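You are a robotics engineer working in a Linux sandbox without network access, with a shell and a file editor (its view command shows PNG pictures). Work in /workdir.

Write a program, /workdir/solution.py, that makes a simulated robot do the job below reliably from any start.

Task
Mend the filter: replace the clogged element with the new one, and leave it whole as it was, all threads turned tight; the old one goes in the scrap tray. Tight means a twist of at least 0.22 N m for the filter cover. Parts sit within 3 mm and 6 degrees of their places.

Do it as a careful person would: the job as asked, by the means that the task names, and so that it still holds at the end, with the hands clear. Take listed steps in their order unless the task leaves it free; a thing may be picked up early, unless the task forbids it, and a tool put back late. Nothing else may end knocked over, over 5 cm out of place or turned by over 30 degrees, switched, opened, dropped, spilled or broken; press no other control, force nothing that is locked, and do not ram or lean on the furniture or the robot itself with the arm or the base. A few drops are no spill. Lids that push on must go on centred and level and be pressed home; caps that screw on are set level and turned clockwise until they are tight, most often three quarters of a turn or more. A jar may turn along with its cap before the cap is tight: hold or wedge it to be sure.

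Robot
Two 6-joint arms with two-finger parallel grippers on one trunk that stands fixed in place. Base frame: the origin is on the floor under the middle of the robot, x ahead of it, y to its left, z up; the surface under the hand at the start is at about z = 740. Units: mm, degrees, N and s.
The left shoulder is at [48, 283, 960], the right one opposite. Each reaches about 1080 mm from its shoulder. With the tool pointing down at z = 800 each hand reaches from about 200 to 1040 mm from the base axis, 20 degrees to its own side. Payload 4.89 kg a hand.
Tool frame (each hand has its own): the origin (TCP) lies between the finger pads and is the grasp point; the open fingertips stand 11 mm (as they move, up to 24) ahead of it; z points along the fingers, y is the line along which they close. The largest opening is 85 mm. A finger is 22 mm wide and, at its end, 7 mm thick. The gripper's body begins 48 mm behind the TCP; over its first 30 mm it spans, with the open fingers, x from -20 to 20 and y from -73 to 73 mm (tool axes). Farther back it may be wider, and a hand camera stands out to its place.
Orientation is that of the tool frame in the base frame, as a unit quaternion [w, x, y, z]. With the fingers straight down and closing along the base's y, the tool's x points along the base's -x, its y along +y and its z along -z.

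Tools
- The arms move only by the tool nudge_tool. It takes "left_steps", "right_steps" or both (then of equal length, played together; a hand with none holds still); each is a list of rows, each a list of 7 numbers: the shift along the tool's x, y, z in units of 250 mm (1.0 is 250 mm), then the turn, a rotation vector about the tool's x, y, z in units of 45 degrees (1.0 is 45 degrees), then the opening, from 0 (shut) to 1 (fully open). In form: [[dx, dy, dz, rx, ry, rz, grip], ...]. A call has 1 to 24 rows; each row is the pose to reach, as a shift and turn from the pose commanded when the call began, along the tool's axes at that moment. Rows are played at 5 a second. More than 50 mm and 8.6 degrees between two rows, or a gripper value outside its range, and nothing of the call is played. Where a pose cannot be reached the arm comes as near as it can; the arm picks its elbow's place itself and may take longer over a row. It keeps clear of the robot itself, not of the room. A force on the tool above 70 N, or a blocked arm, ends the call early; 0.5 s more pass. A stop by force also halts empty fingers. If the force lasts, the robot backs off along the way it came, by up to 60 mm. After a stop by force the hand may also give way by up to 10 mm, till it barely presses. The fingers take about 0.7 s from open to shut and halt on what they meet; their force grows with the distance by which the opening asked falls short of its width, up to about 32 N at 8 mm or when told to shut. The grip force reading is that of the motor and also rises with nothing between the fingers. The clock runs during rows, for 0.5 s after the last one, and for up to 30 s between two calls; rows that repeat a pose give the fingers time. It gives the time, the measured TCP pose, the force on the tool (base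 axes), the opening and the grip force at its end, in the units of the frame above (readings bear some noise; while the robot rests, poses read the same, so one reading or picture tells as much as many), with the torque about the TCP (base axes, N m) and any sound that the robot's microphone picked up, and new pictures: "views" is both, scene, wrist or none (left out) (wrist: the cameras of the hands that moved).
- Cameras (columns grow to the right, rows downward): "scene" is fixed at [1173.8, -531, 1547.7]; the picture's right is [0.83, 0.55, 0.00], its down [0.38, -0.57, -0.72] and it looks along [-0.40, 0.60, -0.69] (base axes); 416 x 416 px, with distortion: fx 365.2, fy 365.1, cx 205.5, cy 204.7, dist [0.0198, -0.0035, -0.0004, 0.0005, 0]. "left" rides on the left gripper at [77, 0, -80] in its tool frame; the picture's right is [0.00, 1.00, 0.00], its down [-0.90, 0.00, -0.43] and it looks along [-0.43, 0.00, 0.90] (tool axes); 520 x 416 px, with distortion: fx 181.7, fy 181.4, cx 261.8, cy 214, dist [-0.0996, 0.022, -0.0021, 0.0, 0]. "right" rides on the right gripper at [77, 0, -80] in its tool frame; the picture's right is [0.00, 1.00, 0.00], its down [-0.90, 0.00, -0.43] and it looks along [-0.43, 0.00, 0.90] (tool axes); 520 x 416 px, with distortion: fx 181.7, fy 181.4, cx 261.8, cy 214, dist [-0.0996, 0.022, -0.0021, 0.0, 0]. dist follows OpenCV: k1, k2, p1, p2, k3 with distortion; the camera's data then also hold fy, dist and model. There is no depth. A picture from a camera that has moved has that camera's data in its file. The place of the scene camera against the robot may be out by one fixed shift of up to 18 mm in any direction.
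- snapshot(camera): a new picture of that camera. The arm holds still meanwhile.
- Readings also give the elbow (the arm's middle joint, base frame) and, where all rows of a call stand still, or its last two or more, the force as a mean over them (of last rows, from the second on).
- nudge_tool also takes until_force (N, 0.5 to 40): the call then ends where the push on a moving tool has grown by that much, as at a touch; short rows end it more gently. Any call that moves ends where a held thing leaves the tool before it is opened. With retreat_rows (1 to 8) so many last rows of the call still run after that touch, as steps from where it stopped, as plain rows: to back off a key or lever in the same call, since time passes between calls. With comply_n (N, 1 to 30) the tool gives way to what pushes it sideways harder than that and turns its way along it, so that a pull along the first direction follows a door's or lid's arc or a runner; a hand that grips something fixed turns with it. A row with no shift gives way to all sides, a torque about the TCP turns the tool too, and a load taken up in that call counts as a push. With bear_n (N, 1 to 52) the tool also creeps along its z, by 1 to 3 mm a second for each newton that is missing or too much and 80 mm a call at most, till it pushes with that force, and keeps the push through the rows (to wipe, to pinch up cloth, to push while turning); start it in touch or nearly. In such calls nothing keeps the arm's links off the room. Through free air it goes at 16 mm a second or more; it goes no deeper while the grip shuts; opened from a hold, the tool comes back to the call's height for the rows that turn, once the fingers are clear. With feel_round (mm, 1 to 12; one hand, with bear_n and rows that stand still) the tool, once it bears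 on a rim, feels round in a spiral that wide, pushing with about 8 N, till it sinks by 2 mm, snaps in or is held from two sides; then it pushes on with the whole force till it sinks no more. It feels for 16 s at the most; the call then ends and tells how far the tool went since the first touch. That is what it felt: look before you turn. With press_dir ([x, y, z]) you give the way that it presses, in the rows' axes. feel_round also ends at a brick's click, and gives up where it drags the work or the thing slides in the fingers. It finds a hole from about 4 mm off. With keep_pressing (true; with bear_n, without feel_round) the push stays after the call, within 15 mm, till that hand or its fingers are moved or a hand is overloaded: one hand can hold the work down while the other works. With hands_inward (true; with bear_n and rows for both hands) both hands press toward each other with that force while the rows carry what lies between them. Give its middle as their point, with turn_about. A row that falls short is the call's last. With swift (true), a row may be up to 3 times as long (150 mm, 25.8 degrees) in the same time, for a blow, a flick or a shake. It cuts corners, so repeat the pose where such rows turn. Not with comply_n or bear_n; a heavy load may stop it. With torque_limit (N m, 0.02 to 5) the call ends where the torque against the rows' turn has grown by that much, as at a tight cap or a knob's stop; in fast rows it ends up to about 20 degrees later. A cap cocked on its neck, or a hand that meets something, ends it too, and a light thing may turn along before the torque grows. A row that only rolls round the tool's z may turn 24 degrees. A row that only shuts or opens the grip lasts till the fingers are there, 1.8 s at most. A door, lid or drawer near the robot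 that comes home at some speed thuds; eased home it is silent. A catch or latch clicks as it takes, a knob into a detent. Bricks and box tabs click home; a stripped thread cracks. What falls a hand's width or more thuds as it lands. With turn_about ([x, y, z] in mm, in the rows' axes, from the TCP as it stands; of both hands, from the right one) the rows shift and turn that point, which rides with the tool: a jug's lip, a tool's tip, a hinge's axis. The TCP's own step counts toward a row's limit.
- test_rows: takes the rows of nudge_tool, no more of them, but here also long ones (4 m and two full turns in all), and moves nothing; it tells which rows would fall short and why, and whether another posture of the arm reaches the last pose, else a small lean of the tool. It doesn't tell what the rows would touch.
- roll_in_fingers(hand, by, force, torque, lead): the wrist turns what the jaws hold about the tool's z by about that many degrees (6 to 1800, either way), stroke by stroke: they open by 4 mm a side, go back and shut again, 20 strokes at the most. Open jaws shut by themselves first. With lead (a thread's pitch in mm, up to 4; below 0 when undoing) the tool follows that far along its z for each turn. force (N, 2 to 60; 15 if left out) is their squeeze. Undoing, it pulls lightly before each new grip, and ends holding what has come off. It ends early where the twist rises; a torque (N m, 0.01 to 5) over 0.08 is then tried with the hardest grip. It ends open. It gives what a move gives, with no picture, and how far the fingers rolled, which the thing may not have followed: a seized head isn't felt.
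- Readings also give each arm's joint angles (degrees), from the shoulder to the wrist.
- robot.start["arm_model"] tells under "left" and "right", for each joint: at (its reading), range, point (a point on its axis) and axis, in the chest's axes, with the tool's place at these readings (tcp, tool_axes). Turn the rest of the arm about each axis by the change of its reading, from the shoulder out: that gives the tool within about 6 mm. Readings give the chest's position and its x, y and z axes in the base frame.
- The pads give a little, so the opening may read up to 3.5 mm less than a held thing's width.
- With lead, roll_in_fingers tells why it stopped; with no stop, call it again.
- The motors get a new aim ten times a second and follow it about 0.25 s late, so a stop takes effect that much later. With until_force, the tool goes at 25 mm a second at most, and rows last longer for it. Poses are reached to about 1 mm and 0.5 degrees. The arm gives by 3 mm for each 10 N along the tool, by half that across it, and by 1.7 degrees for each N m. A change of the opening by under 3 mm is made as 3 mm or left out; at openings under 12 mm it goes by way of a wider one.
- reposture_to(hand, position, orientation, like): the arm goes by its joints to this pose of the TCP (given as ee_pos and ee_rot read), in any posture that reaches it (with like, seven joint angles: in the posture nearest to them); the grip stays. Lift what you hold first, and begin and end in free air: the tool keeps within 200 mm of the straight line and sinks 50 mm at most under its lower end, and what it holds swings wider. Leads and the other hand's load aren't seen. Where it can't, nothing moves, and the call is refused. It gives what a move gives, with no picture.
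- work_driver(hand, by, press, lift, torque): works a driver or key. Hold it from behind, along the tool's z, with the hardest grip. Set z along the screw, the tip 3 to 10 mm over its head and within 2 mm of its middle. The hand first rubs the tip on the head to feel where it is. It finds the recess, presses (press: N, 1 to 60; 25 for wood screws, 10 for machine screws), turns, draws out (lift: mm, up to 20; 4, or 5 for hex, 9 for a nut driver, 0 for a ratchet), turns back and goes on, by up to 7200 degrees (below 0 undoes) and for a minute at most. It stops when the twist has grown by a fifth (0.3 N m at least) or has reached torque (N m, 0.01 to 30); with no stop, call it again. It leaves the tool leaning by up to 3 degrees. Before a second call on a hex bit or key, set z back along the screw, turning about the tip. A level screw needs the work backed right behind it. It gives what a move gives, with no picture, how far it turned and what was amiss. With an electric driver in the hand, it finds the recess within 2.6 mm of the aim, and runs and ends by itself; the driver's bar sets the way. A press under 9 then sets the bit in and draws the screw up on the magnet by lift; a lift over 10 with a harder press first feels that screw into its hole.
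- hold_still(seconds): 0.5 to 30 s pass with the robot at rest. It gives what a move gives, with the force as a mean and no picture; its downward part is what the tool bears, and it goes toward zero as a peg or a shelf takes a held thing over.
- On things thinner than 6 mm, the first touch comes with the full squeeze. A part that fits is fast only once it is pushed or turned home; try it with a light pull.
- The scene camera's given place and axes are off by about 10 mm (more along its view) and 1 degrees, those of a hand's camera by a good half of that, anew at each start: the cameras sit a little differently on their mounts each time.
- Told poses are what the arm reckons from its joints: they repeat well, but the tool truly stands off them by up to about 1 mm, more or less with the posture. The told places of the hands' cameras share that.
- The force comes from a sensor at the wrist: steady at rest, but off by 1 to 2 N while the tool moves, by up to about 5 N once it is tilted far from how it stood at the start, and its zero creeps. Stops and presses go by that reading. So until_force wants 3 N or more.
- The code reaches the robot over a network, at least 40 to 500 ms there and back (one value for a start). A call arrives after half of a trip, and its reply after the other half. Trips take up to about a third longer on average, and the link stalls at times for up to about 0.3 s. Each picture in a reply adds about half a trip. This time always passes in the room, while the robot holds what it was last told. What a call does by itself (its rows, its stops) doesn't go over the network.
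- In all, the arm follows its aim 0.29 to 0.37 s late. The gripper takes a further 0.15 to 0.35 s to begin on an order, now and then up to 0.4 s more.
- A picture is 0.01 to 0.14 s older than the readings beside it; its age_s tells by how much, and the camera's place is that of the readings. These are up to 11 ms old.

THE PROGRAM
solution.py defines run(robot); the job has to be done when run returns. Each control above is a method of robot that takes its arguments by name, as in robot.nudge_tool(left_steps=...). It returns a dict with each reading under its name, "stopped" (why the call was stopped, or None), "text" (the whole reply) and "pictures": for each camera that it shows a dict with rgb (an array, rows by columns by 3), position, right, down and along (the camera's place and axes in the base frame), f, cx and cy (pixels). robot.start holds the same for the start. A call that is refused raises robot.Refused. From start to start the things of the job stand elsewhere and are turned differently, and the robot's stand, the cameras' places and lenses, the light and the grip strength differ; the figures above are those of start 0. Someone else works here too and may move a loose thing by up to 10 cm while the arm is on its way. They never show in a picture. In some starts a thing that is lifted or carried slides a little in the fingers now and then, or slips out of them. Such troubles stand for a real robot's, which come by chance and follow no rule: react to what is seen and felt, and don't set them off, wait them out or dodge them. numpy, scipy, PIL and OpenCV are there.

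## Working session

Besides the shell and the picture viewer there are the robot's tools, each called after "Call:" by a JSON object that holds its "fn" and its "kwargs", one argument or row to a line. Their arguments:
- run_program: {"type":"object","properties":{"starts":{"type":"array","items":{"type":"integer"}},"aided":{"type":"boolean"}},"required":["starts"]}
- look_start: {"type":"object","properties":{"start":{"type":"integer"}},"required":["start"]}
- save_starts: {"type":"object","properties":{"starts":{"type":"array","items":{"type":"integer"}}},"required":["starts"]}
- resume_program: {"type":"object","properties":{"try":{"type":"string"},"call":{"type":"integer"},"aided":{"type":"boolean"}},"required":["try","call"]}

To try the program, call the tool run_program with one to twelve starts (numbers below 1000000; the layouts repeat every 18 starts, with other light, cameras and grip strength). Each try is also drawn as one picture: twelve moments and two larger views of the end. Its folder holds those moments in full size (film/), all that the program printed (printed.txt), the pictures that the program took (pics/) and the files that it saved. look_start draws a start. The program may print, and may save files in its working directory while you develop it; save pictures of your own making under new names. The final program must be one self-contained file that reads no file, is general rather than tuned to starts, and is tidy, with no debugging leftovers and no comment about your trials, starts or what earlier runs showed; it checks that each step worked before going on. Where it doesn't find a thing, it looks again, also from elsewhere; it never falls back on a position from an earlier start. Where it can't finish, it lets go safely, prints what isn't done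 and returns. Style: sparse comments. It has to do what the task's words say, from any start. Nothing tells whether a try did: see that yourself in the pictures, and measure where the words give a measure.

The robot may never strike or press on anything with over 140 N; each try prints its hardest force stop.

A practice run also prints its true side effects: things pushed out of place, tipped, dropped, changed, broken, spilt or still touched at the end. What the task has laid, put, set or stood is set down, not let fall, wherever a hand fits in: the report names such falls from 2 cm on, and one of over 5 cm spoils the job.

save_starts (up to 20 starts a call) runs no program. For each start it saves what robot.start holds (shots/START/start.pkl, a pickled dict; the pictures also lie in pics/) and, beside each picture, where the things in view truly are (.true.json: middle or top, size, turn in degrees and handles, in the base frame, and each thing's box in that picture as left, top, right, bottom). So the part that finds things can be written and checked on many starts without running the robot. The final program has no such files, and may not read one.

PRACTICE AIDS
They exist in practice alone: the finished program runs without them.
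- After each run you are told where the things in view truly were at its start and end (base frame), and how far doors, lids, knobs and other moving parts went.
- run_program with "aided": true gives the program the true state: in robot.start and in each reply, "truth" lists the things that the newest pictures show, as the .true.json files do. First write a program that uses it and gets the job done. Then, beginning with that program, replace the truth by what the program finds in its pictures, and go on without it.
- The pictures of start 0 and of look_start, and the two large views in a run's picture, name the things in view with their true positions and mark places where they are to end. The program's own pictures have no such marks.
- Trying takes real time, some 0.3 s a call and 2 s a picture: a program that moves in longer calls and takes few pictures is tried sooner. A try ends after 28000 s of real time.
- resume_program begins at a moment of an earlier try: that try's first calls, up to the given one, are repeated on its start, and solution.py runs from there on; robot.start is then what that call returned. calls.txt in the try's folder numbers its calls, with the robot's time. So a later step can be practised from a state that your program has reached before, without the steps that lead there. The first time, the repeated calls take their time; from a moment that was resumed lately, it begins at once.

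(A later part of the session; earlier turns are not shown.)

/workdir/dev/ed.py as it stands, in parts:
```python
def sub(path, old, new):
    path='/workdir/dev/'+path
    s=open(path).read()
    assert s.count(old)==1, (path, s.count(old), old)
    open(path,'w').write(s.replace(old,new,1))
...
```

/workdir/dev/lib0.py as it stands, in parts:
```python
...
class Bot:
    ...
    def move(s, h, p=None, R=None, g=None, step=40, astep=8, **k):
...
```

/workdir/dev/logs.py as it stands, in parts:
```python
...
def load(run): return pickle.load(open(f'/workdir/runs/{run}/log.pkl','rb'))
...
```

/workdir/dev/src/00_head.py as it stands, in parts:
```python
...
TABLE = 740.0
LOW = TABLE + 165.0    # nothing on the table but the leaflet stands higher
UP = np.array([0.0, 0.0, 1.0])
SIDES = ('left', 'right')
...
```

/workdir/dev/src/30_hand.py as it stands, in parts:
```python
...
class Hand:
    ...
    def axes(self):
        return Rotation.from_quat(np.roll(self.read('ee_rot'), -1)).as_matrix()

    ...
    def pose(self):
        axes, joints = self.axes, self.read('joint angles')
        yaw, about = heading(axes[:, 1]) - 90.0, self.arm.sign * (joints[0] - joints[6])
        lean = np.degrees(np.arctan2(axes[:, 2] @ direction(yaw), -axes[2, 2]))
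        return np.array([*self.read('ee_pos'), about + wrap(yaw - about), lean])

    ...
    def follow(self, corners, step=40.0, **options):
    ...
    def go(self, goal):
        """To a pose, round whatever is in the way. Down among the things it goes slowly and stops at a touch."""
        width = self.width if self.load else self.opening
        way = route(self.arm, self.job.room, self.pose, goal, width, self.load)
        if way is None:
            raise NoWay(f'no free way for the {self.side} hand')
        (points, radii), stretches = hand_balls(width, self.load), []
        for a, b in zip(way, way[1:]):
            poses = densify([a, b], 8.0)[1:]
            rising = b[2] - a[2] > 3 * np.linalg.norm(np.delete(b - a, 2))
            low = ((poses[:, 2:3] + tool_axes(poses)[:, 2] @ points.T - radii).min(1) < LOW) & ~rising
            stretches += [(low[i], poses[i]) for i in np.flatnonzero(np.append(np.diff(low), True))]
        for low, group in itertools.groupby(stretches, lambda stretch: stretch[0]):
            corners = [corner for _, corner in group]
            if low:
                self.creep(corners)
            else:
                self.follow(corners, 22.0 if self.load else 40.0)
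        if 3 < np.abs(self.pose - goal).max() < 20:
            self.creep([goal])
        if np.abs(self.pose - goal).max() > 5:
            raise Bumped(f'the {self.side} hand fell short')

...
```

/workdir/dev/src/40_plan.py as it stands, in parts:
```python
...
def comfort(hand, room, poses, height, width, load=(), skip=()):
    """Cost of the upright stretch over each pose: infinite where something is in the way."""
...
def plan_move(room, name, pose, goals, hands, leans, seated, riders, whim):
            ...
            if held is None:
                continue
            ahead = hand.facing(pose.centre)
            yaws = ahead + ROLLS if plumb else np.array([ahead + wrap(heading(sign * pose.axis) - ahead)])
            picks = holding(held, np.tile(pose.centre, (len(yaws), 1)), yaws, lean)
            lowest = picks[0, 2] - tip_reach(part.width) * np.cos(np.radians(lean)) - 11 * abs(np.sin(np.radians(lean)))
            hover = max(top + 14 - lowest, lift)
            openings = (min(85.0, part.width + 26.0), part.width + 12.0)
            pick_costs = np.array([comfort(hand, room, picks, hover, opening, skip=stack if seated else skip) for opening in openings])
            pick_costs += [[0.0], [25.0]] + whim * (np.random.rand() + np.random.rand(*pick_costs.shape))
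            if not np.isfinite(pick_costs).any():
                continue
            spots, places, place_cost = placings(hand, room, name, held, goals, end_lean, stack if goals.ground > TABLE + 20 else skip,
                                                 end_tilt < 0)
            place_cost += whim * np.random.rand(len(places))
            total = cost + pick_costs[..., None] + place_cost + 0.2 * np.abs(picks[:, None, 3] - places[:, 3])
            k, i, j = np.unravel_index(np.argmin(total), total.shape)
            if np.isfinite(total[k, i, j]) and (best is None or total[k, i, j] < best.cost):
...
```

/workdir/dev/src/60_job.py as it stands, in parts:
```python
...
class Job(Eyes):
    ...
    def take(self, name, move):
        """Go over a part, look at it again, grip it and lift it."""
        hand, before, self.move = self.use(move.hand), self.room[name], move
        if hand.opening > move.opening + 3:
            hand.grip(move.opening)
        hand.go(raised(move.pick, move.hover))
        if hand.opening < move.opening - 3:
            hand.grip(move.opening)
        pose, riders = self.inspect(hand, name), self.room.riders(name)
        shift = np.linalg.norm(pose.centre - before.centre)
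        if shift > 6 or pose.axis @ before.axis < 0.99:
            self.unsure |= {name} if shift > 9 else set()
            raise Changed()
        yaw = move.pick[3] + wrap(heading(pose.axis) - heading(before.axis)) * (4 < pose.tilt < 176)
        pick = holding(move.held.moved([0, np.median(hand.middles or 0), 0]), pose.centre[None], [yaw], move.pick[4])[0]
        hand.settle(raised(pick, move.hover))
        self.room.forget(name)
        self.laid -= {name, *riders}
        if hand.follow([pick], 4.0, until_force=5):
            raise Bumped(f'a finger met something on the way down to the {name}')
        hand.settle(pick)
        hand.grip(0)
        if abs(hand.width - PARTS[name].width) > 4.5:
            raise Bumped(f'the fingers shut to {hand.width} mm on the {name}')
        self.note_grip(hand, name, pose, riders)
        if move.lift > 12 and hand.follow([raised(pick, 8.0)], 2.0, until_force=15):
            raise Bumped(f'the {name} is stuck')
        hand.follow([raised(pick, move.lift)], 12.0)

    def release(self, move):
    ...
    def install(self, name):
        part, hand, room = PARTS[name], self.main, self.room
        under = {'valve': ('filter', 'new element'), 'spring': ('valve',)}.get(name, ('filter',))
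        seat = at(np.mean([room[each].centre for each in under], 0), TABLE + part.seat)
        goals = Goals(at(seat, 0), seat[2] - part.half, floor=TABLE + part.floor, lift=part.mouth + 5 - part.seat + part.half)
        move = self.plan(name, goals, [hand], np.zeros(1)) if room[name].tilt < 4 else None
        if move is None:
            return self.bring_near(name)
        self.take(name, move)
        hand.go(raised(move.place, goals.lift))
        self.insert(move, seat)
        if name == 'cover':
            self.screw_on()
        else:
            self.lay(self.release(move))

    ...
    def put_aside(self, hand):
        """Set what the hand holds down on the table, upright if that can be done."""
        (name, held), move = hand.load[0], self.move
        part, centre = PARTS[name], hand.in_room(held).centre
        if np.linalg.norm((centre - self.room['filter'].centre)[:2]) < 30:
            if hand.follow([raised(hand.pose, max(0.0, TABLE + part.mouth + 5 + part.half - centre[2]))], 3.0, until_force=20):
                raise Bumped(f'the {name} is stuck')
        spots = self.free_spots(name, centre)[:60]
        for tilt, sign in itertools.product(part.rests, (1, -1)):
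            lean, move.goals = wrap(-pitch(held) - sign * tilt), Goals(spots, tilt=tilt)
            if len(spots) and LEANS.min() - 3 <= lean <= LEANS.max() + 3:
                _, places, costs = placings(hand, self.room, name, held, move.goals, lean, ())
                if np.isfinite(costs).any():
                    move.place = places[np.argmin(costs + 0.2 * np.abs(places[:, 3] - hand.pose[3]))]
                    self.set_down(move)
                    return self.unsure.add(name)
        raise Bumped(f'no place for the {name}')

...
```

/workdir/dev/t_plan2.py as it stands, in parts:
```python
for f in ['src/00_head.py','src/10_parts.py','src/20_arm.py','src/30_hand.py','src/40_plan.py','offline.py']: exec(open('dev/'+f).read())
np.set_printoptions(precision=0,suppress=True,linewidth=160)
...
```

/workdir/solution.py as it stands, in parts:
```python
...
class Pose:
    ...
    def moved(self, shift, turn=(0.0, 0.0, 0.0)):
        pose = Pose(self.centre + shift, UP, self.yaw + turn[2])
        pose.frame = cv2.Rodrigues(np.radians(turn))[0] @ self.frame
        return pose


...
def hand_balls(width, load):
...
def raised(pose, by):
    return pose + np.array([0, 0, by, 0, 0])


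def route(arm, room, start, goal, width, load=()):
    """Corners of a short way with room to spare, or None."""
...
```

Call:
{"fn": "run_program", "kwargs": {
  "starts": [125,107,110,126,127,128,129,130,131,132,133,134],
  "aided": true
}}

```text
start 125: the program ran to its end; ended at 1180 s after 569 calls; force stops 0; side effects: none; picture: runs/040_start125/film.png
truly, at the start (base frame, mm): new element middle [812.0, 352.0, 780.0], turned -100.0 degrees; filter cover middle [870.0, 110.0, 848.0], turned 90.0 degrees; scrap tray top [860.0, -140.0, 744.0], turned 92.0 degrees; leaflet middle [641.0, 170.0, 873.0], turned 89.0 degrees; wipes carton middle [530.0, 580.0, 795.0], turned 84.0 degrees; scrap tray middle [860.0, -140.0, 756.0], turned 92.0 degrees
truly, at the end (base frame, mm): filter cover middle [870.0, 110.0, 848.0], turned 28.0 degrees; clogged element middle [855.0, -140.0, 784.0], turned 91.0 degrees; scrap tray top [860.0, -140.0, 744.0], turned 92.0 degrees; wipes carton middle [530.0, 580.0, 795.0], turned 84.0 degrees
pics 83 cpu 55 [' Dropped  [868.2 110.3 938.4 -11.8   0.3]', ' Dropped  [893.1 203.6 892.8  -2.4  -0.1]', ' Bumped the cover has slid in the fingers [869.7 110.  939.5']

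start 107: the program ran to its end; ended at 888 s after 400 calls; force stops 0; side effects: none; picture: runs/040_start107/film.png
truly, at the start (base frame, mm): new element middle [812.0, 352.0, 780.0], turned -100.0 degrees; filter cover middle [870.0, 110.0, 848.0], turned 90.0 degrees; scrap tray top [860.0, -140.0, 744.0], turned 92.0 degrees; leaflet middle [641.0, 170.0, 873.0], turned 89.0 degrees; wipes carton middle [530.0, 580.0, 795.0], turned 84.0 degrees
truly, at the end (base frame, mm): filter cover middle [870.0, 110.0, 848.0], turned 22.0 degrees; clogged element middle [856.0, -139.0, 784.0], turned 90.0 degrees; scrap tray top [860.0, -140.0, 744.0], turned 92.0 degrees
pics 49 cpu 29 [' Changed  [930.7 289.5 847.3   0.    0.1]']

start 110: the program ran to its end; ended at 767 s after 380 calls; force stops 0; side effects: none; picture: runs/040_start110/film.png
truly, at the start (base frame, mm): new element middle [842.0, 217.0, 780.0], turned 123.0 degrees; filter cover middle [820.0, 60.0, 848.0], turned 90.0 degrees; scrap tray top [810.0, -190.0, 744.0], turned 92.0 degrees; leaflet middle [599.0, -70.0, 873.0], turned 95.0 degrees; wipes carton middle [480.0, 530.0, 795.0], turned 84.0 degrees; scrap tray middle [810.0, -190.0, 756.0], turned 92.0 degrees
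truly, at the end (base frame, mm): filter cover middle [820.0, 60.0, 848.0], turned 8.0 degrees; clogged element middle [809.0, -190.0, 784.0], turned 89.0 degrees; scrap tray top [810.0, -190.0, 744.0], turned 92.0 degrees; wipes carton middle [480.0, 530.0, 795.0], turned 84.0 degrees
pics 42 cpu 27 []

start 126: the program ran to its end; ended at 791 s after 370 calls; force stops 0; side effects: none; picture: runs/040_start126/film.png
truly, at the start (base frame, mm): new element middle [900.0, 211.0, 780.0], turned 64.0 degrees; filter cover middle [870.0, 60.0, 848.0], turned 90.0 degrees; scrap tray top [860.0, -190.0, 744.0], turned 92.0 degrees; leaflet middle [639.0, 26.0, 873.0], turned 87.0 degrees; scrap tray middle [860.0, -190.0, 756.0], turned 92.0 degrees; wipes carton middle [530.0, 530.0, 795.0], turned 84.0 degrees
truly, at the end (base frame, mm): filter cover middle [870.0, 60.0, 848.0], turned 98.0 degrees; clogged element middle [861.0, -186.0, 784.0], turned 90.0 degrees; scrap tray top [860.0, -190.0, 744.0], turned 92.0 degrees; wipes carton middle [530.0, 530.0, 795.0], turned 84.0 degrees
pics 42 cpu 26 []

start 127: the program ran to its end; ended at 845 s after 372 calls; force stops 0; side effects: none; picture: runs/040_start127/film.png
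truly, at the start (base frame, mm): new element middle [697.0, 156.0, 780.0], turned 52.0 degrees; filter cover middle [770.0, 10.0, 848.0], turned 90.0 degrees; scrap tray top [760.0, -240.0, 744.0], turned 92.0 degrees; scrap tray middle [760.0, -240.0, 756.0], turned 92.0 degrees; leaflet middle [496.0, -91.0, 873.0], turned 98.0 degrees; wipes carton middle [430.0, 480.0, 795.0], turned 84.0 degrees
truly, at the end (base frame, mm): filter cover middle [770.0, 10.0, 848.0], turned 101.0 degrees; clogged element middle [759.0, -239.0, 784.0], turned 89.0 degrees; scrap tray top [760.0, -240.0, 744.0], turned 92.0 degrees
pics 44 cpu 30 []

start 128: the program ran to its end; ended at 728 s after 391 calls; force stops 0; side effects: none; picture: runs/040_start128/film.png
truly, at the start (base frame, mm): new element middle [842.0, 217.0, 780.0], turned 123.0 degrees; filter cover middle [820.0, 60.0, 848.0], turned 90.0 degrees; scrap tray top [810.0, -190.0, 744.0], turned 92.0 degrees; scrap tray middle [810.0, -190.0, 756.0], turned 92.0 degrees; leaflet middle [599.0, -69.0, 873.0], turned 95.0 degrees; wipes carton middle [480.0, 530.0, 795.0], turned 84.0 degrees
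truly, at the end (base frame, mm): filter cover middle [820.0, 60.0, 848.0], turned 10.0 degrees; clogged element middle [810.0, -189.0, 784.0], turned 89.0 degrees; scrap tray top [810.0, -190.0, 744.0], turned 92.0 degrees; wipes carton middle [480.0, 530.0, 795.0], turned 84.0 degrees
pics 42 cpu 26 []

start 129: the program ran to its end; ended at 859 s after 408 calls; force stops 0; side effects: none; picture: runs/040_start129/film.png
truly, at the start (base frame, mm): new element middle [1000.0, 140.0, 780.0], turned -19.0 degrees; filter cover middle [870.0, 60.0, 848.0], turned 90.0 degrees; scrap tray top [860.0, -190.0, 744.0], turned 92.0 degrees; leaflet middle [622.0, 156.0, 873.0], turned 104.0 degrees
truly, at the end (base frame, mm): filter cover middle [870.0, 60.0, 848.0], turned 99.0 degrees; clogged element middle [860.0, -190.0, 784.0], turned 90.0 degrees; scrap tray top [860.0, -190.0, 744.0], turned 92.0 degrees; wipes carton middle [530.0, 530.0, 795.0], turned 84.0 degrees
pics 45 cpu 30 []

start 130: the program ran to its end; ended at 764 s after 404 calls; force stops 0; side effects: none; picture: runs/040_start130/film.png
truly, at the start (base frame, mm): new element middle [933.0, 159.0, 780.0], turned 162.0 degrees; filter cover middle [770.0, 60.0, 848.0], turned 90.0 degrees; scrap tray top [760.0, -190.0, 744.0], turned 92.0 degrees; leaflet middle [532.0, 41.0, 873.0], turned 85.0 degrees
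truly, at the end (base frame, mm): filter cover middle [770.0, 60.0, 848.0], turned 10.0 degrees; clogged element middle [756.0, -190.0, 784.0], turned 88.0 degrees; scrap tray top [760.0, -190.0, 744.0], turned 92.0 degrees
pics 47 cpu 31 []

start 131: the program ran to its end; ended at 774 s after 403 calls; force stops 0; side effects: none; picture: runs/040_start131/film.png
truly, at the start (base frame, mm): new element middle [720.0, 142.0, 780.0], turned -91.0 degrees; filter cover middle [820.0, 60.0, 848.0], turned 90.0 degrees; scrap tray top [810.0, -190.0, 744.0], turned 92.0 degrees; leaflet middle [539.0, -16.0, 873.0], turned 98.0 degrees; wipes carton middle [480.0, 530.0, 795.0], turned 84.0 degrees
truly, at the end (base frame, mm): filter cover middle [820.0, 60.0, 848.0], turned 103.0 degrees; clogged element middle [810.0, -190.0, 784.0], turned 91.0 degrees; scrap tray top [810.0, -190.0, 744.0], turned 92.0 degrees
pics 51 cpu 35 [' Changed  [700.6  30.5 848.  -20.8  -0.3]']

start 132: the program ran to its end; ended at 700 s after 356 calls; force stops 0; side effects: none; picture: runs/040_start132/film.png
truly, at the start (base frame, mm): new element middle [666.0, 224.0, 780.0], turned -142.0 degrees; filter cover middle [770.0, 60.0, 848.0], turned 90.0 degrees; scrap tray top [760.0, -190.0, 744.0], turned 92.0 degrees; scrap tray middle [760.0, -190.0, 756.0], turned 92.0 degrees; wipes carton middle [430.0, 530.0, 795.0], turned 84.0 degrees; leaflet middle [477.0, 13.0, 873.0], turned 91.0 degrees
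truly, at the end (base frame, mm): filter cover middle [770.0, 60.0, 848.0], turned 101.0 degrees; clogged element middle [758.0, -190.0, 784.0], turned 88.0 degrees; scrap tray top [760.0, -190.0, 744.0], turned 92.0 degrees; wipes carton middle [430.0, 530.0, 795.0], turned 84.0 degrees
pics 42 cpu 31 []

start 133: the program ran to its end; ended at 804 s after 408 calls; force stops 0; side effects: none; picture: runs/040_start133/film.png
truly, at the start (base frame, mm): new element middle [896.0, 22.0, 780.0], turned -92.0 degrees; filter cover middle [820.0, -90.0, 848.0], turned 90.0 degrees; scrap tray top [810.0, -340.0, 744.0], turned 92.0 degrees; scrap tray middle [810.0, -340.0, 756.0], turned 92.0 degrees; leaflet middle [551.0, -158.0, 873.0], turned 81.0 degrees; wipes carton middle [480.0, 380.0, 795.0], turned 84.0 degrees
truly, at the end (base frame, mm): new element middle [820.0, -90.0, 806.0], turned -97.0 degrees; filter cover middle [820.0, -90.0, 848.0], turned 9.0 degrees; clogged element middle [811.0, -340.0, 784.0], turned 87.0 degrees; scrap tray top [810.0, -340.0, 744.0], turned 92.0 degrees; wipes carton middle [480.0, 380.0, 795.0], turned 84.0 degrees; leaflet middle [551.0, -158.0, 873.0], turned 81.0 degrees
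pics 45 cpu 38 []

start 134: the program ran to its end; ended at 1296 s after 630 calls; force stops 0; side effects: none; picture: runs/040_start134/film.png
truly, at the start (base frame, mm): new element middle [768.0, 177.0, 780.0], turned -173.0 degrees; filter cover middle [770.0, 60.0, 848.0], turned 90.0 degrees; scrap tray top [760.0, -190.0, 744.0], turned 92.0 degrees; leaflet middle [489.0, 46.0, 873.0], turned 87.0 degrees; wipes carton middle [430.0, 530.0, 795.0], turned 84.0 degrees; scrap tray middle [760.0, -190.0, 756.0], turned 92.0 degrees
truly, at the end (base frame, mm): filter cover middle [770.0, 60.0, 848.0], turned -4.0 degrees; clogged element middle [760.0, -191.0, 784.0], turned 117.0 degrees; scrap tray top [760.0, -190.0, 744.0], turned 92.0 degrees; wipes carton middle [430.0, 530.0, 795.0], turned 84.0 degrees
pics 88 cpu 186 [' Bumped something under the cover [890.6 180.1 819.7  -7.   ', ' Bumped something under the cover [891.4 180.2 819.8  -7.   ', ' Changed  [770.3  59.2 916.2  25.1  -0.3]', ' Changed  [650.7  90.5 804.  -47.6  -0.1]']
```

```bash
cd /workdir; grep -n "take cover" runs/040_start134/trace.txt | head -3; awk '/bring_near cover/{on=1} on{print}' runs/040_start134/trace.txt | grep -v 'grip_cover\|turn_cover\|sink : True' | cut -c1-170 | head -150; head -40 runs/040_start134/trace.txt | cut -c1-170
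```

```text
45:  228   take cover left pick [770.8  60.1 873.3 -17.2   0. ] place [890.8 180.1 796.4  -7.2   0. ] tilt 0.0 cost 97
222: 1082   take cover left pick [891.3 179.8 796.4 -22.2   0. ] place [770.8  60.1 873.4 -47.2   0. ] tilt 0.0 cost 26
  228 bring_near cover
  228   take cover left pick [770.8  60.1 873.3 -17.2   0. ] place [890.8 180.1 796.4  -7.2   0. ] tilt 0.0 cost 97
  237     look #16 left [770.7  59.8 939.4 -17.2  -0. ]
  237       confirm cover: cover: [770.4  59.6 854. ] t0 off [ 0.4 -0.4  0. ] true t0 q 0.69 0.90
  245       look #17 left [770.7  59.6 873.5 -17.2  -0. ]
  245       note_grip cover: held [ 0.3 -0.2 19.5] pitch 0.0 w 60.1 true [ 0.8  0.1 19.5] t0
  248   set_down  left pick [770.8  60.1 873.3 -17.2   0. ] place [890.8 180.1 796.4  -7.2   0. ] tilt 0.0 cost 97
  263     !! Bumped something under the cover [890.6 180.1 819.7  -7.    0.1]
  263 recover something under the cover
  263   put_aside 
  263     set_down  left pick [770.8  60.1 873.3 -17.2   0. ] place [891.1 180.3 796.6  -7.2  -0. ] tilt 0 cost 97
  267       !! Bumped something under the cover [891.4 180.2 819.8  -7.    0.4]
  267   let_go 
  275 look #18 left [891.2 180.  900.1  -7.   -0.5]
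  275 search ['cover']
  275   spot cover: [891.7 179.8 777.1] t0 off [ 1.7 -0.2  0.1] true t0 0.90 0.93
  275   examine cover
  278     look #19 left [892.4 179.9 967.3  -7.   -0.3]
  283     look #20 left [ 891.6  179.9  967.2 -127.4   -0. ]
  283     spot cover: [891.  180.  777.1] t0 off [1.  0.  0.1] true t0 0.91 0.86
  283     spot cover: [890.1 179.6 777.1] t0 off [ 0.1 -0.4  0.1] true t0 0.86 0.89
  291     look #21 left [ 890.7  179.5  843.4 -127.4   -0.2]
  296     look #22 left [891.5 180.6 844.5  -7.2  -0. ]
  301     look #23 left [890.9 179.9 843.7 113.   -0.1]
  301     cover: [891.3 179.8 777.1] t0 off [ 1.3 -0.2  0.1] true t0
  301 bring_near valve
  301   take valve right pick [770.8  60.1 871.1  25.    0. ] place [650.8  30.1 773.1  56.9   0. ] tilt 0.0 cost 113
  325     look #24 right [770.3  59.2 916.2  25.1  -0.3]
  325       confirm valve: valve: [769.8  60.4 851. ] t0 off [-0.2  0.4  0. ] true t0 q 0.82 0.82
  325     !! Changed  [770.3  59.2 916.2  25.1  -0.3]
  328 look #25 right [770.4  60.6 915.6  25.1   0.2]
  328 search ['spring']
  328   spot spring: [901.2  75.3 750.5] t90 h-96 off [ 2.2  1.3 -0.5] true t90 0.73 1.07
  328   examine spring
  332     look #26 right [843.3  52.3 982.6  22.6  14.9]
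  340     look #27 right [ 863.4   25.6  981.8 -127.4  -15.2]
  340     spot spring: [900.9  74.9 750.5] t90 h-99 off [ 1.9  0.9 -0.5] true t90 0.63 1.14
  340     spot spring: [900.   75.5 750.5] t90 h-110 off [ 1.   1.5 -0.5] true t90 0.74 0.99
  360     look #28 left [898.2  83.6 790.  106.1 -14.8]
  371     look #29 left [894.9  80.5 789.4 -43.8  14.9]
  376     look #30 left [ 895.2   68.9  789.8 -133.9  -15. ]
  376     spring: [901.9  74.2 750.5] t90 h80 off [ 2.9  0.2 -0.5] true t90
  376 bring_near valve
  376   take valve left pick [769.8  60.4 871.1 -47.2   0. ] place [650.8  90.1 773.1 -47.8   0. ] tilt 0.0 cost 92
  393     look #31 left [769.8  60.  901.9 -47.3  -0.3]
  393       confirm valve: valve: [770.4  58.9 851. ] t0 off [ 0.4 -1.1  0. ] true t0 q 0.83 0.84
  401       look #32 left [770.4  59.  871.6 -47.3   0.2]
  401       note_grip valve: held [ 0.   0.  20.6] pitch -0.2 w 31.6 true [ 1.1  0.4 20.6] t0
  403   set_down  left pick [769.8  60.4 871.1 -47.2   0. ] place [650.8  90.1 773.1 -47.8   0. ] tilt 0.0 cost 92
  421   look #33 left [650.8  90.  806.9 -47.8  -0.4]
  421     confirm valve: valve: [651.   90.3 753. ] t0 off [ 1.  -0.7  0. ] true t0 q 0.79 0.84
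  421 scrap old element
  421   take old element right pick [770.8  60.1 846.7  10.    0. ] place [ 761.1 -187.3  824.8   37.9    0. ] tilt 0.0 cost 79
  447     look #34 right [771.1  60.6 907.2  10.    0.1]
  447       confirm old element: old element: [769.6  60.5 806. ] t0 off [-0.4  0.5  0. ] true t0 q 0.61 0.13
  457       look #35 right [769.6  60.2 846.2  10.4  -0.1]
  457       note_grip old element: held [-0.1 -0.2 40.2] pitch 0.1 w 39.6 true [-0.4 -0.6 40.2] t0
  474   look #36 right [ 761.2 -187.4  870.6   38.2    0.1]
  474     confirm tray: tray: [ 759.4 -189.4  740. ] t0 off [ -0.6   0.6 -16. ] true t0 q 0.77 1.08
  474   set_down  right pick [770.8  60.1 846.7  10.    0. ] place [ 759.4 -189.4  824.8   37.9    0. ] tilt 0.0 cost 79
  484 check 
  487   look #37 right [ 760.3 -189.8  854.4    7.9    0.1]
  493   look #38 right [ 760.5 -189.4  853.9 -112.2    0.2]
  493     confirm tray: tray: [ 760.2 -189.5  740. ] t0 off [  0.2   0.5 -16. ] true t0 q 0.96 0.84
  493     confirm old element: old element: [ 760.1 -190.1  784.1] t0 off [0.1 0.9 0.1] true t0 q 0.56 0.79
  493 install new element
  493   take new element left pick [768.4 177.5 820.8   6.4   0. ] place [770.8  60.1 846.8 -17.2   0. ] tilt 0.0 cost 28
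  514     look #39 left [769.  177.1 858.    6.7  -0.1]
  514       confirm new element: new element: [769.  177.3 780.1] t0 off [1.  0.3 0.1] true t0 q 0.77 0.78
  524       look #40 left [769.1 177.1 821.    6.5   0.1]
  524       note_grip new element: held [ 0.1 -0.2 40.9] pitch -0.1 w 38.7 true [ 1.2  0.3 41. ] t0
  534   insert  left pick [768.4 177.5 820.8   6.4   0. ] place [770.8  60.1 846.8 -17.2   0. ] tilt 0.0 cost 28
  535       look #41 left [770.5  60.8 907.5 -17.4   0. ]
  535       check_grip : held [ 0.1 -0.2 40.9] pitch -0.1 w 38.7 true [ 0.5  0.1 41.5] t0
  568 check 
  573   look #42 left [ 770.6   60.2  875.9 -136.9    0.1]
  578   look #43 left [771.   59.2 876.1 -17.4  -0. ]
  578     confirm new element: new element: [770.7  60.6 806.6] t0 off [0.7 0.6 0.6] true t0 q 0.47 0.15
  578 install valve
  578   take valve left pick [651.   90.3 773.1 -47.7   0. ] place [770.8  60.4 871.1 -17.2   0. ] tilt 0.0 cost 26
  589     look #44 left [650.7  90.5 804.  -47.6  -0.1]
  589     !! Changed  [650.7  90.5 804.  -47.6  -0.1]
  591 look #45 left [650.4  90.6 863.6 -47.6  -0.1]
  591 search ['valve']
  591   spot valve: [638.9 162.9 753. ] t0 off [ 0.9 -0.1  0. ] true t0 0.81 0.78
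  591   examine valve
  598     look #46 left [ 638.5  162.6  942.5 -131.7    0.1]
  604     look #47 left [638.8 162.9 942.9 -11.6   0.1]
  604     spot valve: [638.  163.4 753. ] t0 off [0.  0.4 0. ] true t0 0.73 0.84
  604     spot valve: [638.  163.1 753. ] t0 off [0.  0.1 0. ] true t0 0.73 0.83
  614     look #48 left [638.1 163.7 796.5  77.8   0.1]
  622     look #49 left [637.8 162.9 795.7 -41.8   0. ]
  627     look #50 left [ 637.8  163.4  796.2 -161.5    0.2]
  627     valve: [638.3 162.9 753. ] t0 off [ 0.3 -0.1  0. ] true t0 | spring: [901.9  74.2 750.5] t90 h80 off [ 2.9  0.2 -0.5] true t90
  627 install valve
  627   take valve left pick [ 638.3  162.9  773.1 -131.7    0. ] place [770.8  60.4 871.1 -77.2   0. ] tilt 0.0 cost 96
  631     look #51 left [ 638.3  162.4  803.5 -132.1    0.2]
  631       confirm valve: valve: [638.1 162.7 753. ] t0 off [ 0.1 -0.3  0. ] true t0 q 0.76 0.84
  639       look #52 left [ 638.5  162.4  774.1 -131.6    0.3]
  639       note_grip valve: held [ 0.   0.  21.1] pitch -0.3 w 31.6 true [ 0.1  0.6 21.1] t0
  651   insert  left pick [ 638.3  162.9  773.1 -131.7    0. ] place [770.8  60.4 871.1 -77.2   0. ] tilt 0.0 cost 96
  652       look #53 left [771.1  60.  884.1 -77.2   0.1]
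  652       check_grip : held [ 0.   0.  21.1] pitch -0.3 w 31.6 true [ 0.1 -0.1 21.1] t0
  674 check 
  678   look #54 left [ 770.9   60.5  894.3 -136.9   -0.2]
  683   look #55 left [770.7  60.9 894.1 -17.2   0.1]
  683     confirm valve: valve: [771.3  60.4 851.7] t0 off [ 0.3 -0.6  0.7] true t0 q 0.83 0.81
  683 install spring
  683   bring_near spring
  683     roll_out spring
  735 examine spring
  743   look #56 left [841.3  89.3 982.3 -13.8  15.3]
  748   look #57 left [884.2 133.7 982.8 106.1 -14.9]
  748   spot spring: [903.1  74.  750.5] t90 h-99 off [ 4.1  0.  -0.5] true t90 0.71 1.00
  748   spot spring: [900.3  74.6 750.5] t90 h-108 off [ 1.3  0.6 -0.5] true t90 0.77 0.98
  758   look #58 left [899.2  82.2 790.2 106.1 -14.9]
  769   look #59 left [895.6  79.6 789.5 -44.1  15.1]
  775   look #60 left [ 895.4   68.2  790.2 -133.8  -15.3]
  775   spring: [901.9  74.5 750.5] t90 h78 off [ 2.9  0.5 -0.5] true t90
  775 install spring
  775   bring_near spring
  775     roll_out spring
  824 examine spring
  827   look #61 left [841.2  89.3 982.  -13.7  15.2]
  832   look #62 left [884.8 134.  982.6 106.1 -15.1]
  832   spot spring: [893.   75.4 750.5] t90 h-103 off [ 2.  -0.6 -0.5] true t90 0.59 0.98
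  832   spot spring: [892.9  75.6 750.5] t90 h79 off [ 1.9 -0.4 -0.5] true t90 0.68 1.00
  842   look #63 left [889.7  83.4 789.4 106.1 -15.1]
  852   look #64 left [886.6  80.6 789.2 -44.   15.3]
  858   look #65 left [ 887.5   70.9  790.1 -133.9  -15.3]
  858   spring: [892.1  75.3 750.5] t90 h80 off [ 1.1 -0.7 -0.5] true t90
  858 install spring
  858   bring_near spring
  858     take spring left pick [893.3  82.1 768.6  80.  -20. ] place [915.9  65.  768.6 135.  -20. ] tilt 90 cost 252
  878       look #66 left [893.5  82.6 801.7  80.  -20.1]
  878         confirm spring: spring: [891.6  75.3 750.5] t90 h81 off [ 0.6 -0.7 -0.5] true t90 q 0.63 1.13
  884         note_grip spring: held [ 0.3  0.  19.5] pitch -69.9 w 21.2 true [-0.1  1.1 18.8] t90
  884     set_down  left pick [893.3  82.1 768.6  80.  -20. ] place [915.9  65.  768.6 135.  -20. ] tilt 90 cost 252
  896 examine spring
  906   look #67 left [861.8  75.9 982.2 -14.4  15.2]
  913   look #68 left [ 861.2   43.9  982.3 -164.3  -15. ]
  913   spot spring: [922.3  62.5 750.5] t90 h130 off [ 2.3  1.5 -0.5] true t90 0.72 1.14
  913   spot spring: [920.8  62.4 750.5] t90 h-56 off [ 0.8  1.4 -0.5] true t90 0.62 0.98
  922   look #69 left [ 908.3   58.2  813.5 -164.4  -15.2]
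  929   look #70 left [912.1  72.  814.  -44.4  14.7]
  938   look #71 left [918.6  76.3 813.8 105.5 -15.3]
  938   spring: [921.3  61.7 750.5] t90 h140 off [ 1.3  0.7 -0.5] true t90
  938 install spring
  938   bring_near spring
  938     take spring left pick [911.7  69.8 771.4 -40.   30. ] place [665.  165.5 763.7  47.4 -60. ] tilt 0.0 cost 341
    6 look #0 left [ 469.6  469.6 1119.7    0.    -0. ]
    9 look #1 right [ 469.4 -470.  1119.7    0.1   -0. ]
    9 survey 
    9   search ['filter']
   16     look #2 left [ 776.8   47.9 1110.4  -17.9   -0. ]
   16     spot filter: [770.6  62.  740. ] t0 0.73 0.96
   16   calibrate 
   26     look #3 right [ 732.9   41.8 1054.1   24.8   14.9]
   34     look #4 right [770.8  62.9 915.1 -95.2  -0.1]
   39     look #5 right [770.8  61.6 914.2  25.1  -0.1]
   44     look #6 right [770.6  61.8 915.5 145.2  -0.1]
   44     right mount [ 2.2 -3.9 -6.9  0.4  0.4  0.5] yaw 90.2 cover: [769.4  60.4 848. ] t0 off [-0.6  0.4  0. ] true t0 leaflet [588.7  35.6 740. ] 86
   44   calibrate 
   55     look #7 left [ 768.4   60.1 1060.7  -17.5    0.2]
   61     look #8 left [ 769.7   60.4  915.  -136.8   -0. ]
   66     look #9 left [769.7  60.5 915.4 -17.4  -0.1]
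   71     look #10 left [769.2  60.4 914.1 102.6   0.2]
   71     left mount [-3.   3.8 -1.3  0.1  0.3  0.2] yaw 89.8 cover: [770.8  60.1 848. ] t0 off [0.8 0.1 0. ] true t0 leaflet [588.7  35.6 740. ] 86
   71   search ['tray']
   71     spot tray: [ 761.1 -187.3  740. ] t0 off [  1.1   2.7 -16. ] true t0 0.63 0.25
   71   search ['new element']
   71     spot new element: [770.6 173.2 780.1] t0 off [ 2.6 -3.8  0.1] true t0 0.52 0.43
   71     examine new element
   79       look #11 left [770.7 173.3 934.8  -8.7   0. ]
   85       look #12 left [ 770.7  173.5  935.  -129.1   -0.1]
   85       spot new element: [769.8 177.3 780.1] t0 off [1.8 0.3 0.1] true t0 0.70 0.67
   85       spot new element: [768.3 178.4 780.1] t0 off [0.3 1.4 0.1] true t0 0.64 0.67
   92       look #13 left [ 768.8  177.2  849.8 -128.6   -0.1]
   97       look #14 left [768.9 177.3 850.2  -8.7  -0.3]
  102       look #15 left [769.  177.4 850.5 111.3   0.3]
  102       new element: [768.4 177.5 780.1] t0 off [0.4 0.5 0.1] true t0
  102   leaflet [585.6  41.2 740. ] 87 true [585.4  40.9 873. ]87.0 tray: [ 761.1 -187.3  740. ] t0 off [  1.1   2.7 -16. ] true t0
  102 unscrew 
  124     grip_cover : w 58.8 force [2.7 0.7 0.4] at [ 771.3   60.9  870.5 -150.5   -0. ]
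  133     turn_cover : -270 False f [ 0.  -3.4  0. ] T -0.04
  146     grip_cover : w 58.8 force [-0.  -0.3  0.2] at [ 770.9   60.6  870.7 -150.5    0. ]
  155     turn_cover : -270 False f [ 0.7 -2.6 -0.5] T -0.04
  168     grip_cover : w 58.8 force [2.  1.7 2. ] at [ 771.    60.4  870.9 -150.1   -0.2]
  176     turn_cover : -270 False f [0.2 0.2 0.4] T 0.01
  191     grip_cover : w 58.8 force [ 0.6  0.5 -0.4] at [ 770.9   60.7  870.3 -150.1    0.3]
```

View /workdir/runs/040_start134/film.png

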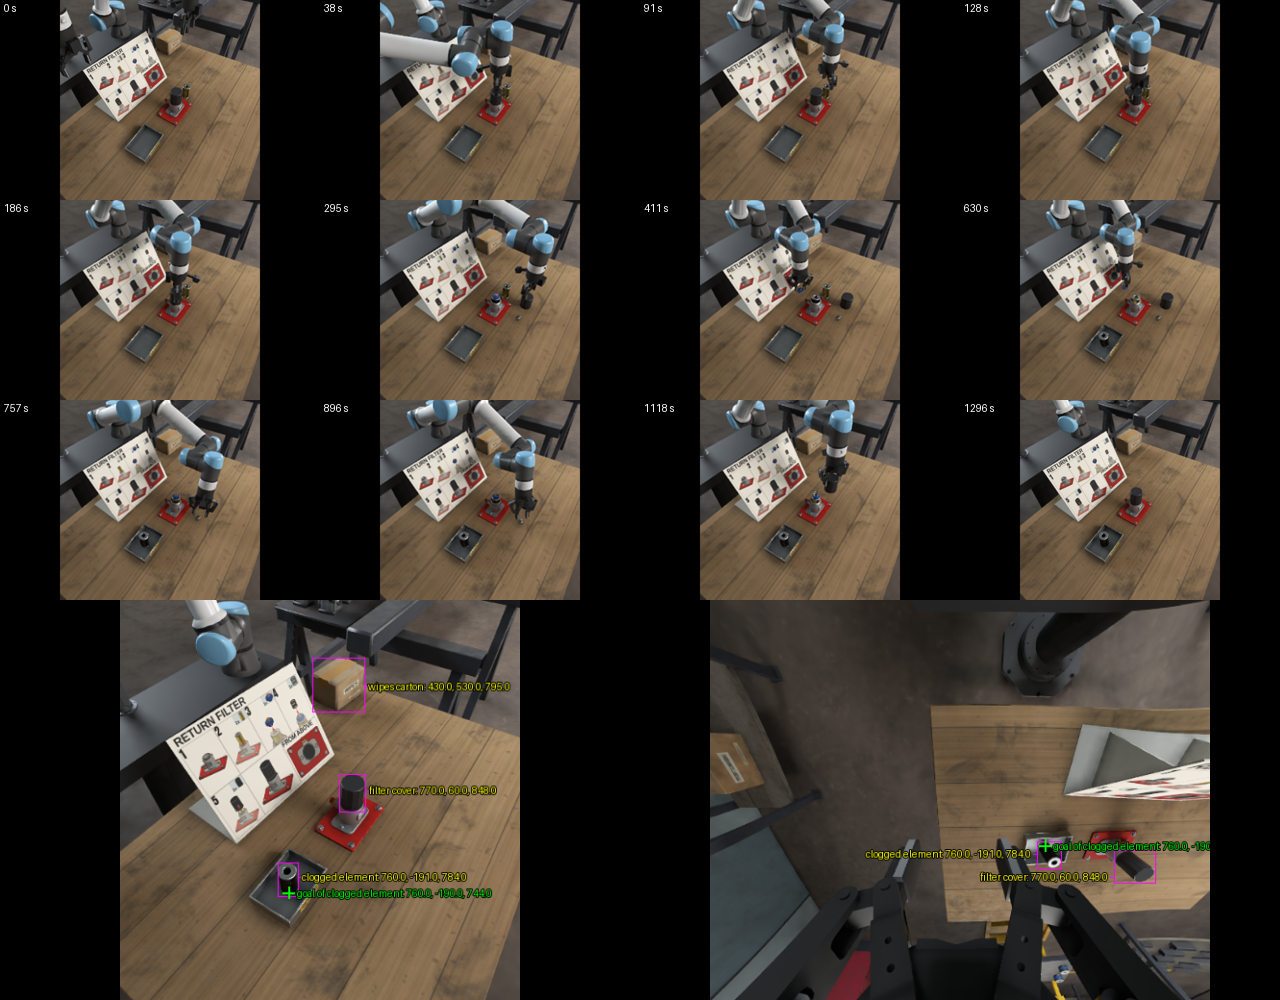

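```bash
cd /workdir/dev; python - <<'E'
from ed import *
sub('src/00_head.py', """UP = np.array""", """SAG = 25.0             # room kept under a carried part, in case it slides in the fingers
UP = np.array""")
sub('src/40_plan.py', """            pick_costs = np.array([comfort(hand, room, picks, hover, opening, skip=stack if seated else skip) for opening in openings])
""", """            pick_costs = np.array([comfort(hand, room, picks, max(hover, lift + SAG), opening, skip=stack if seated else skip)
                                   for opening in openings])
""")
sub('src/60_job.py', """        hand.follow([raised(pick, move.lift)], 12.0)
""", """        hand.follow([raised(pick, move.lift + SAG)], 12.0)
""")
sub('src/60_job.py', """lift=part.mouth + 5 - part.seat + part.half)""", """lift=part.mouth + 5 + SAG - part.seat + part.half)""")
sub('src/60_job.py', """max(0.0, TABLE + part.mouth + 5 + part.half - centre[2]))], 3.0, until_force=20):""",
    """max(0.0, TABLE + part.mouth + 5 + SAG + part.half - centre[2]))], 3.0, until_force=20):""")
sub('src/30_hand.py', """        way = route(self.arm, self.job.room, self.pose, goal, width, self.load)
""", """        load = self.load + [(name, pose.moved(-SAG * self.axes[2])) for name, pose in self.load[:1]]
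        way = route(self.arm, self.job.room, self.pose, goal, width, load)
""")
sub('src/30_hand.py', """hand_balls(width, self.load), []""", """hand_balls(width, load), []""")
E
./build.sh dev/trace.py; grep -n "SAG" ../solution.py; awk '/!!/{on=1} on{print}' /workdir/runs/040_start125/trace.txt | grep -v 'look #\|grip_cover\|turn_cover\|sink : True' | cut -c1-150 | tail -42
```

```text
11:SAG = 25.0             # room kept under a carried part, in case it slides in the fingers
534:        load = self.load + [(name, pose.moved(-SAG * self.axes[2])) for name, pose in self.load[:1]]
699:            pick_costs = np.array([comfort(hand, room, picks, max(hover, lift + SAG), opening, skip=stack if seated else skip)
1494:        hand.follow([raised(pick, move.lift + SAG)], 12.0)
1600:        goals = Goals(at(seat, 0), seat[2] - part.half, floor=TABLE + part.floor, lift=part.mouth + 5 + SAG - part.seat + part.half)
1736:            if hand.follow([raised(hand.pose, max(0.0, TABLE + part.mouth + 5 + SAG + part.half - centre[2]))], 3.0, until_force=20):
  746 install cover
  746   bring_near cover
  746     take cover left pick [893.  289.9 772.1  89.6 -60. ] place [840.6 288.1 793.8 120.3  30. ] tilt 0.0 cost 274
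  771         confirm cover: cover: [893.3 273.4 769.5] t90 h90 off [ 0.3  0.4 -0.5] true t90 q 0.98 1.02
  782         note_grip cover: held [ 6.6  0.2 15.4] pitch -30.2 w 58.9 true [ 7.8 -0.5 16.3] t90
  783     set_down  left pick [893.  289.9 772.1  89.6 -60. ] place [840.6 288.1 793.8 120.3  30. ] tilt 0.0 cost 274
  796 examine cover
  808   spot cover: [838.6 290.9 777.1] t0 off [-0.4  0.9  0.1] true t0 0.80 0.88
  808   spot cover: [839.1 290.7 777.1] t0 off [0.1 0.7 0.1] true t0 0.84 0.88
  828   cover: [838.7 290.1 777.1] t0 off [-0.3  0.1  0.1] true t0
  828 install cover
  828   take cover left pick [838.7 290.1 796.4   0.3   0. ] place [869.3 110.4 873.4 -12.    0. ] tilt 0.0 cost 2
  836       confirm cover: cover: [838.3 290.2 777.1] t0 off [-0.7  0.2  0.1] true t0 q 0.79 0.97
  846       note_grip cover: held [-0.2  0.3 19.5] pitch -0.0 w 58.9 true [-1.9  0.4 19.6] t0
  863   insert  left pick [838.7 290.1 796.4   0.3   0. ] place [869.3 110.4 873.4 -12.    0. ] tilt 0.0 cost 2
  864       !! Bumped the cover has slid in the fingers [869.7 110.  939.5 -12.1  -0.3]
  864 recover the cover has slid in the fingers
  864   put_aside 
  867     set_down  left pick [838.7 290.1 796.4   0.3   0. ] place [869.  290.2 814.6   0.3   0. ] tilt 0 cost 2
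  890 examine cover
  898   spot cover: [869.8 290.8 777.1] t0 off [-2.2  0.8  0.1] true t0 0.82 0.88
  898   spot cover: [870.6 290.9 777.1] t0 off [-1.4  0.9  0.1] true t0 0.82 0.88
  918   cover: [871.2 289.7 777.1] t0 off [-0.8 -0.3  0.1] true t0
  918 check 
  937     confirm valve: valve: [868.4 110.8 852.2] t0 off [-0.6 -0.2  1.2] true t0 q 0.95 0.39 rider 0.53
  937 check 
  962     confirm tray: tray: [ 860.1 -135.4  740. ] t0 off [  0.1   4.6 -16. ] true t0 q 0.91 0.82
  962     confirm old element: old element: [ 855.2 -139.1  784.1] t0 off [0.2 0.9 0.1] true t0 q 0.48 0.80
  962 install cover
  962   take cover left pick [871.2 289.7 796.4 -29.7   0. ] place [869.3 110.4 873.4 -42.    0. ] tilt 0.0 cost 21
  985       confirm cover: cover: [870.6 290.2 777.1] t0 off [-1.4  0.2  0.1] true t0 q 0.85 0.96
  995       note_grip cover: held [ 0.1  0.2 20.1] pitch -0.1 w 58.9 true [-1.1  0.4 20.2] t0
 1011   insert  left pick [871.2 289.7 796.4 -29.7   0. ] place [869.3 110.4 873.4 -42.    0. ] tilt 0.0 cost 21
 1012       check_grip : held [ 0.1  0.2 20.1] pitch -0.1 w 58.9 true [-0.6  0.8 21.8] t1
 1032   screw_on 
 1127     pull_tight 
 1131       True twist 0.34
 1134 check 
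 1145     confirm cover: cover: [869.2 110.5 847.6] t0 off [-0.8  0.5 -0.4] true t0 q 0.69 0.90
 1145 check 
 1169     confirm tray: tray: [ 859.8 -135.5  740. ] t0 off [ -0.2   4.5 -16. ] true t0 q 0.91 0.81
 1169     confirm old element: old element: [ 855.1 -139.3  784.1] t0 off [0.1 0.7 0.1] true t0 q 0.48 0.80
```

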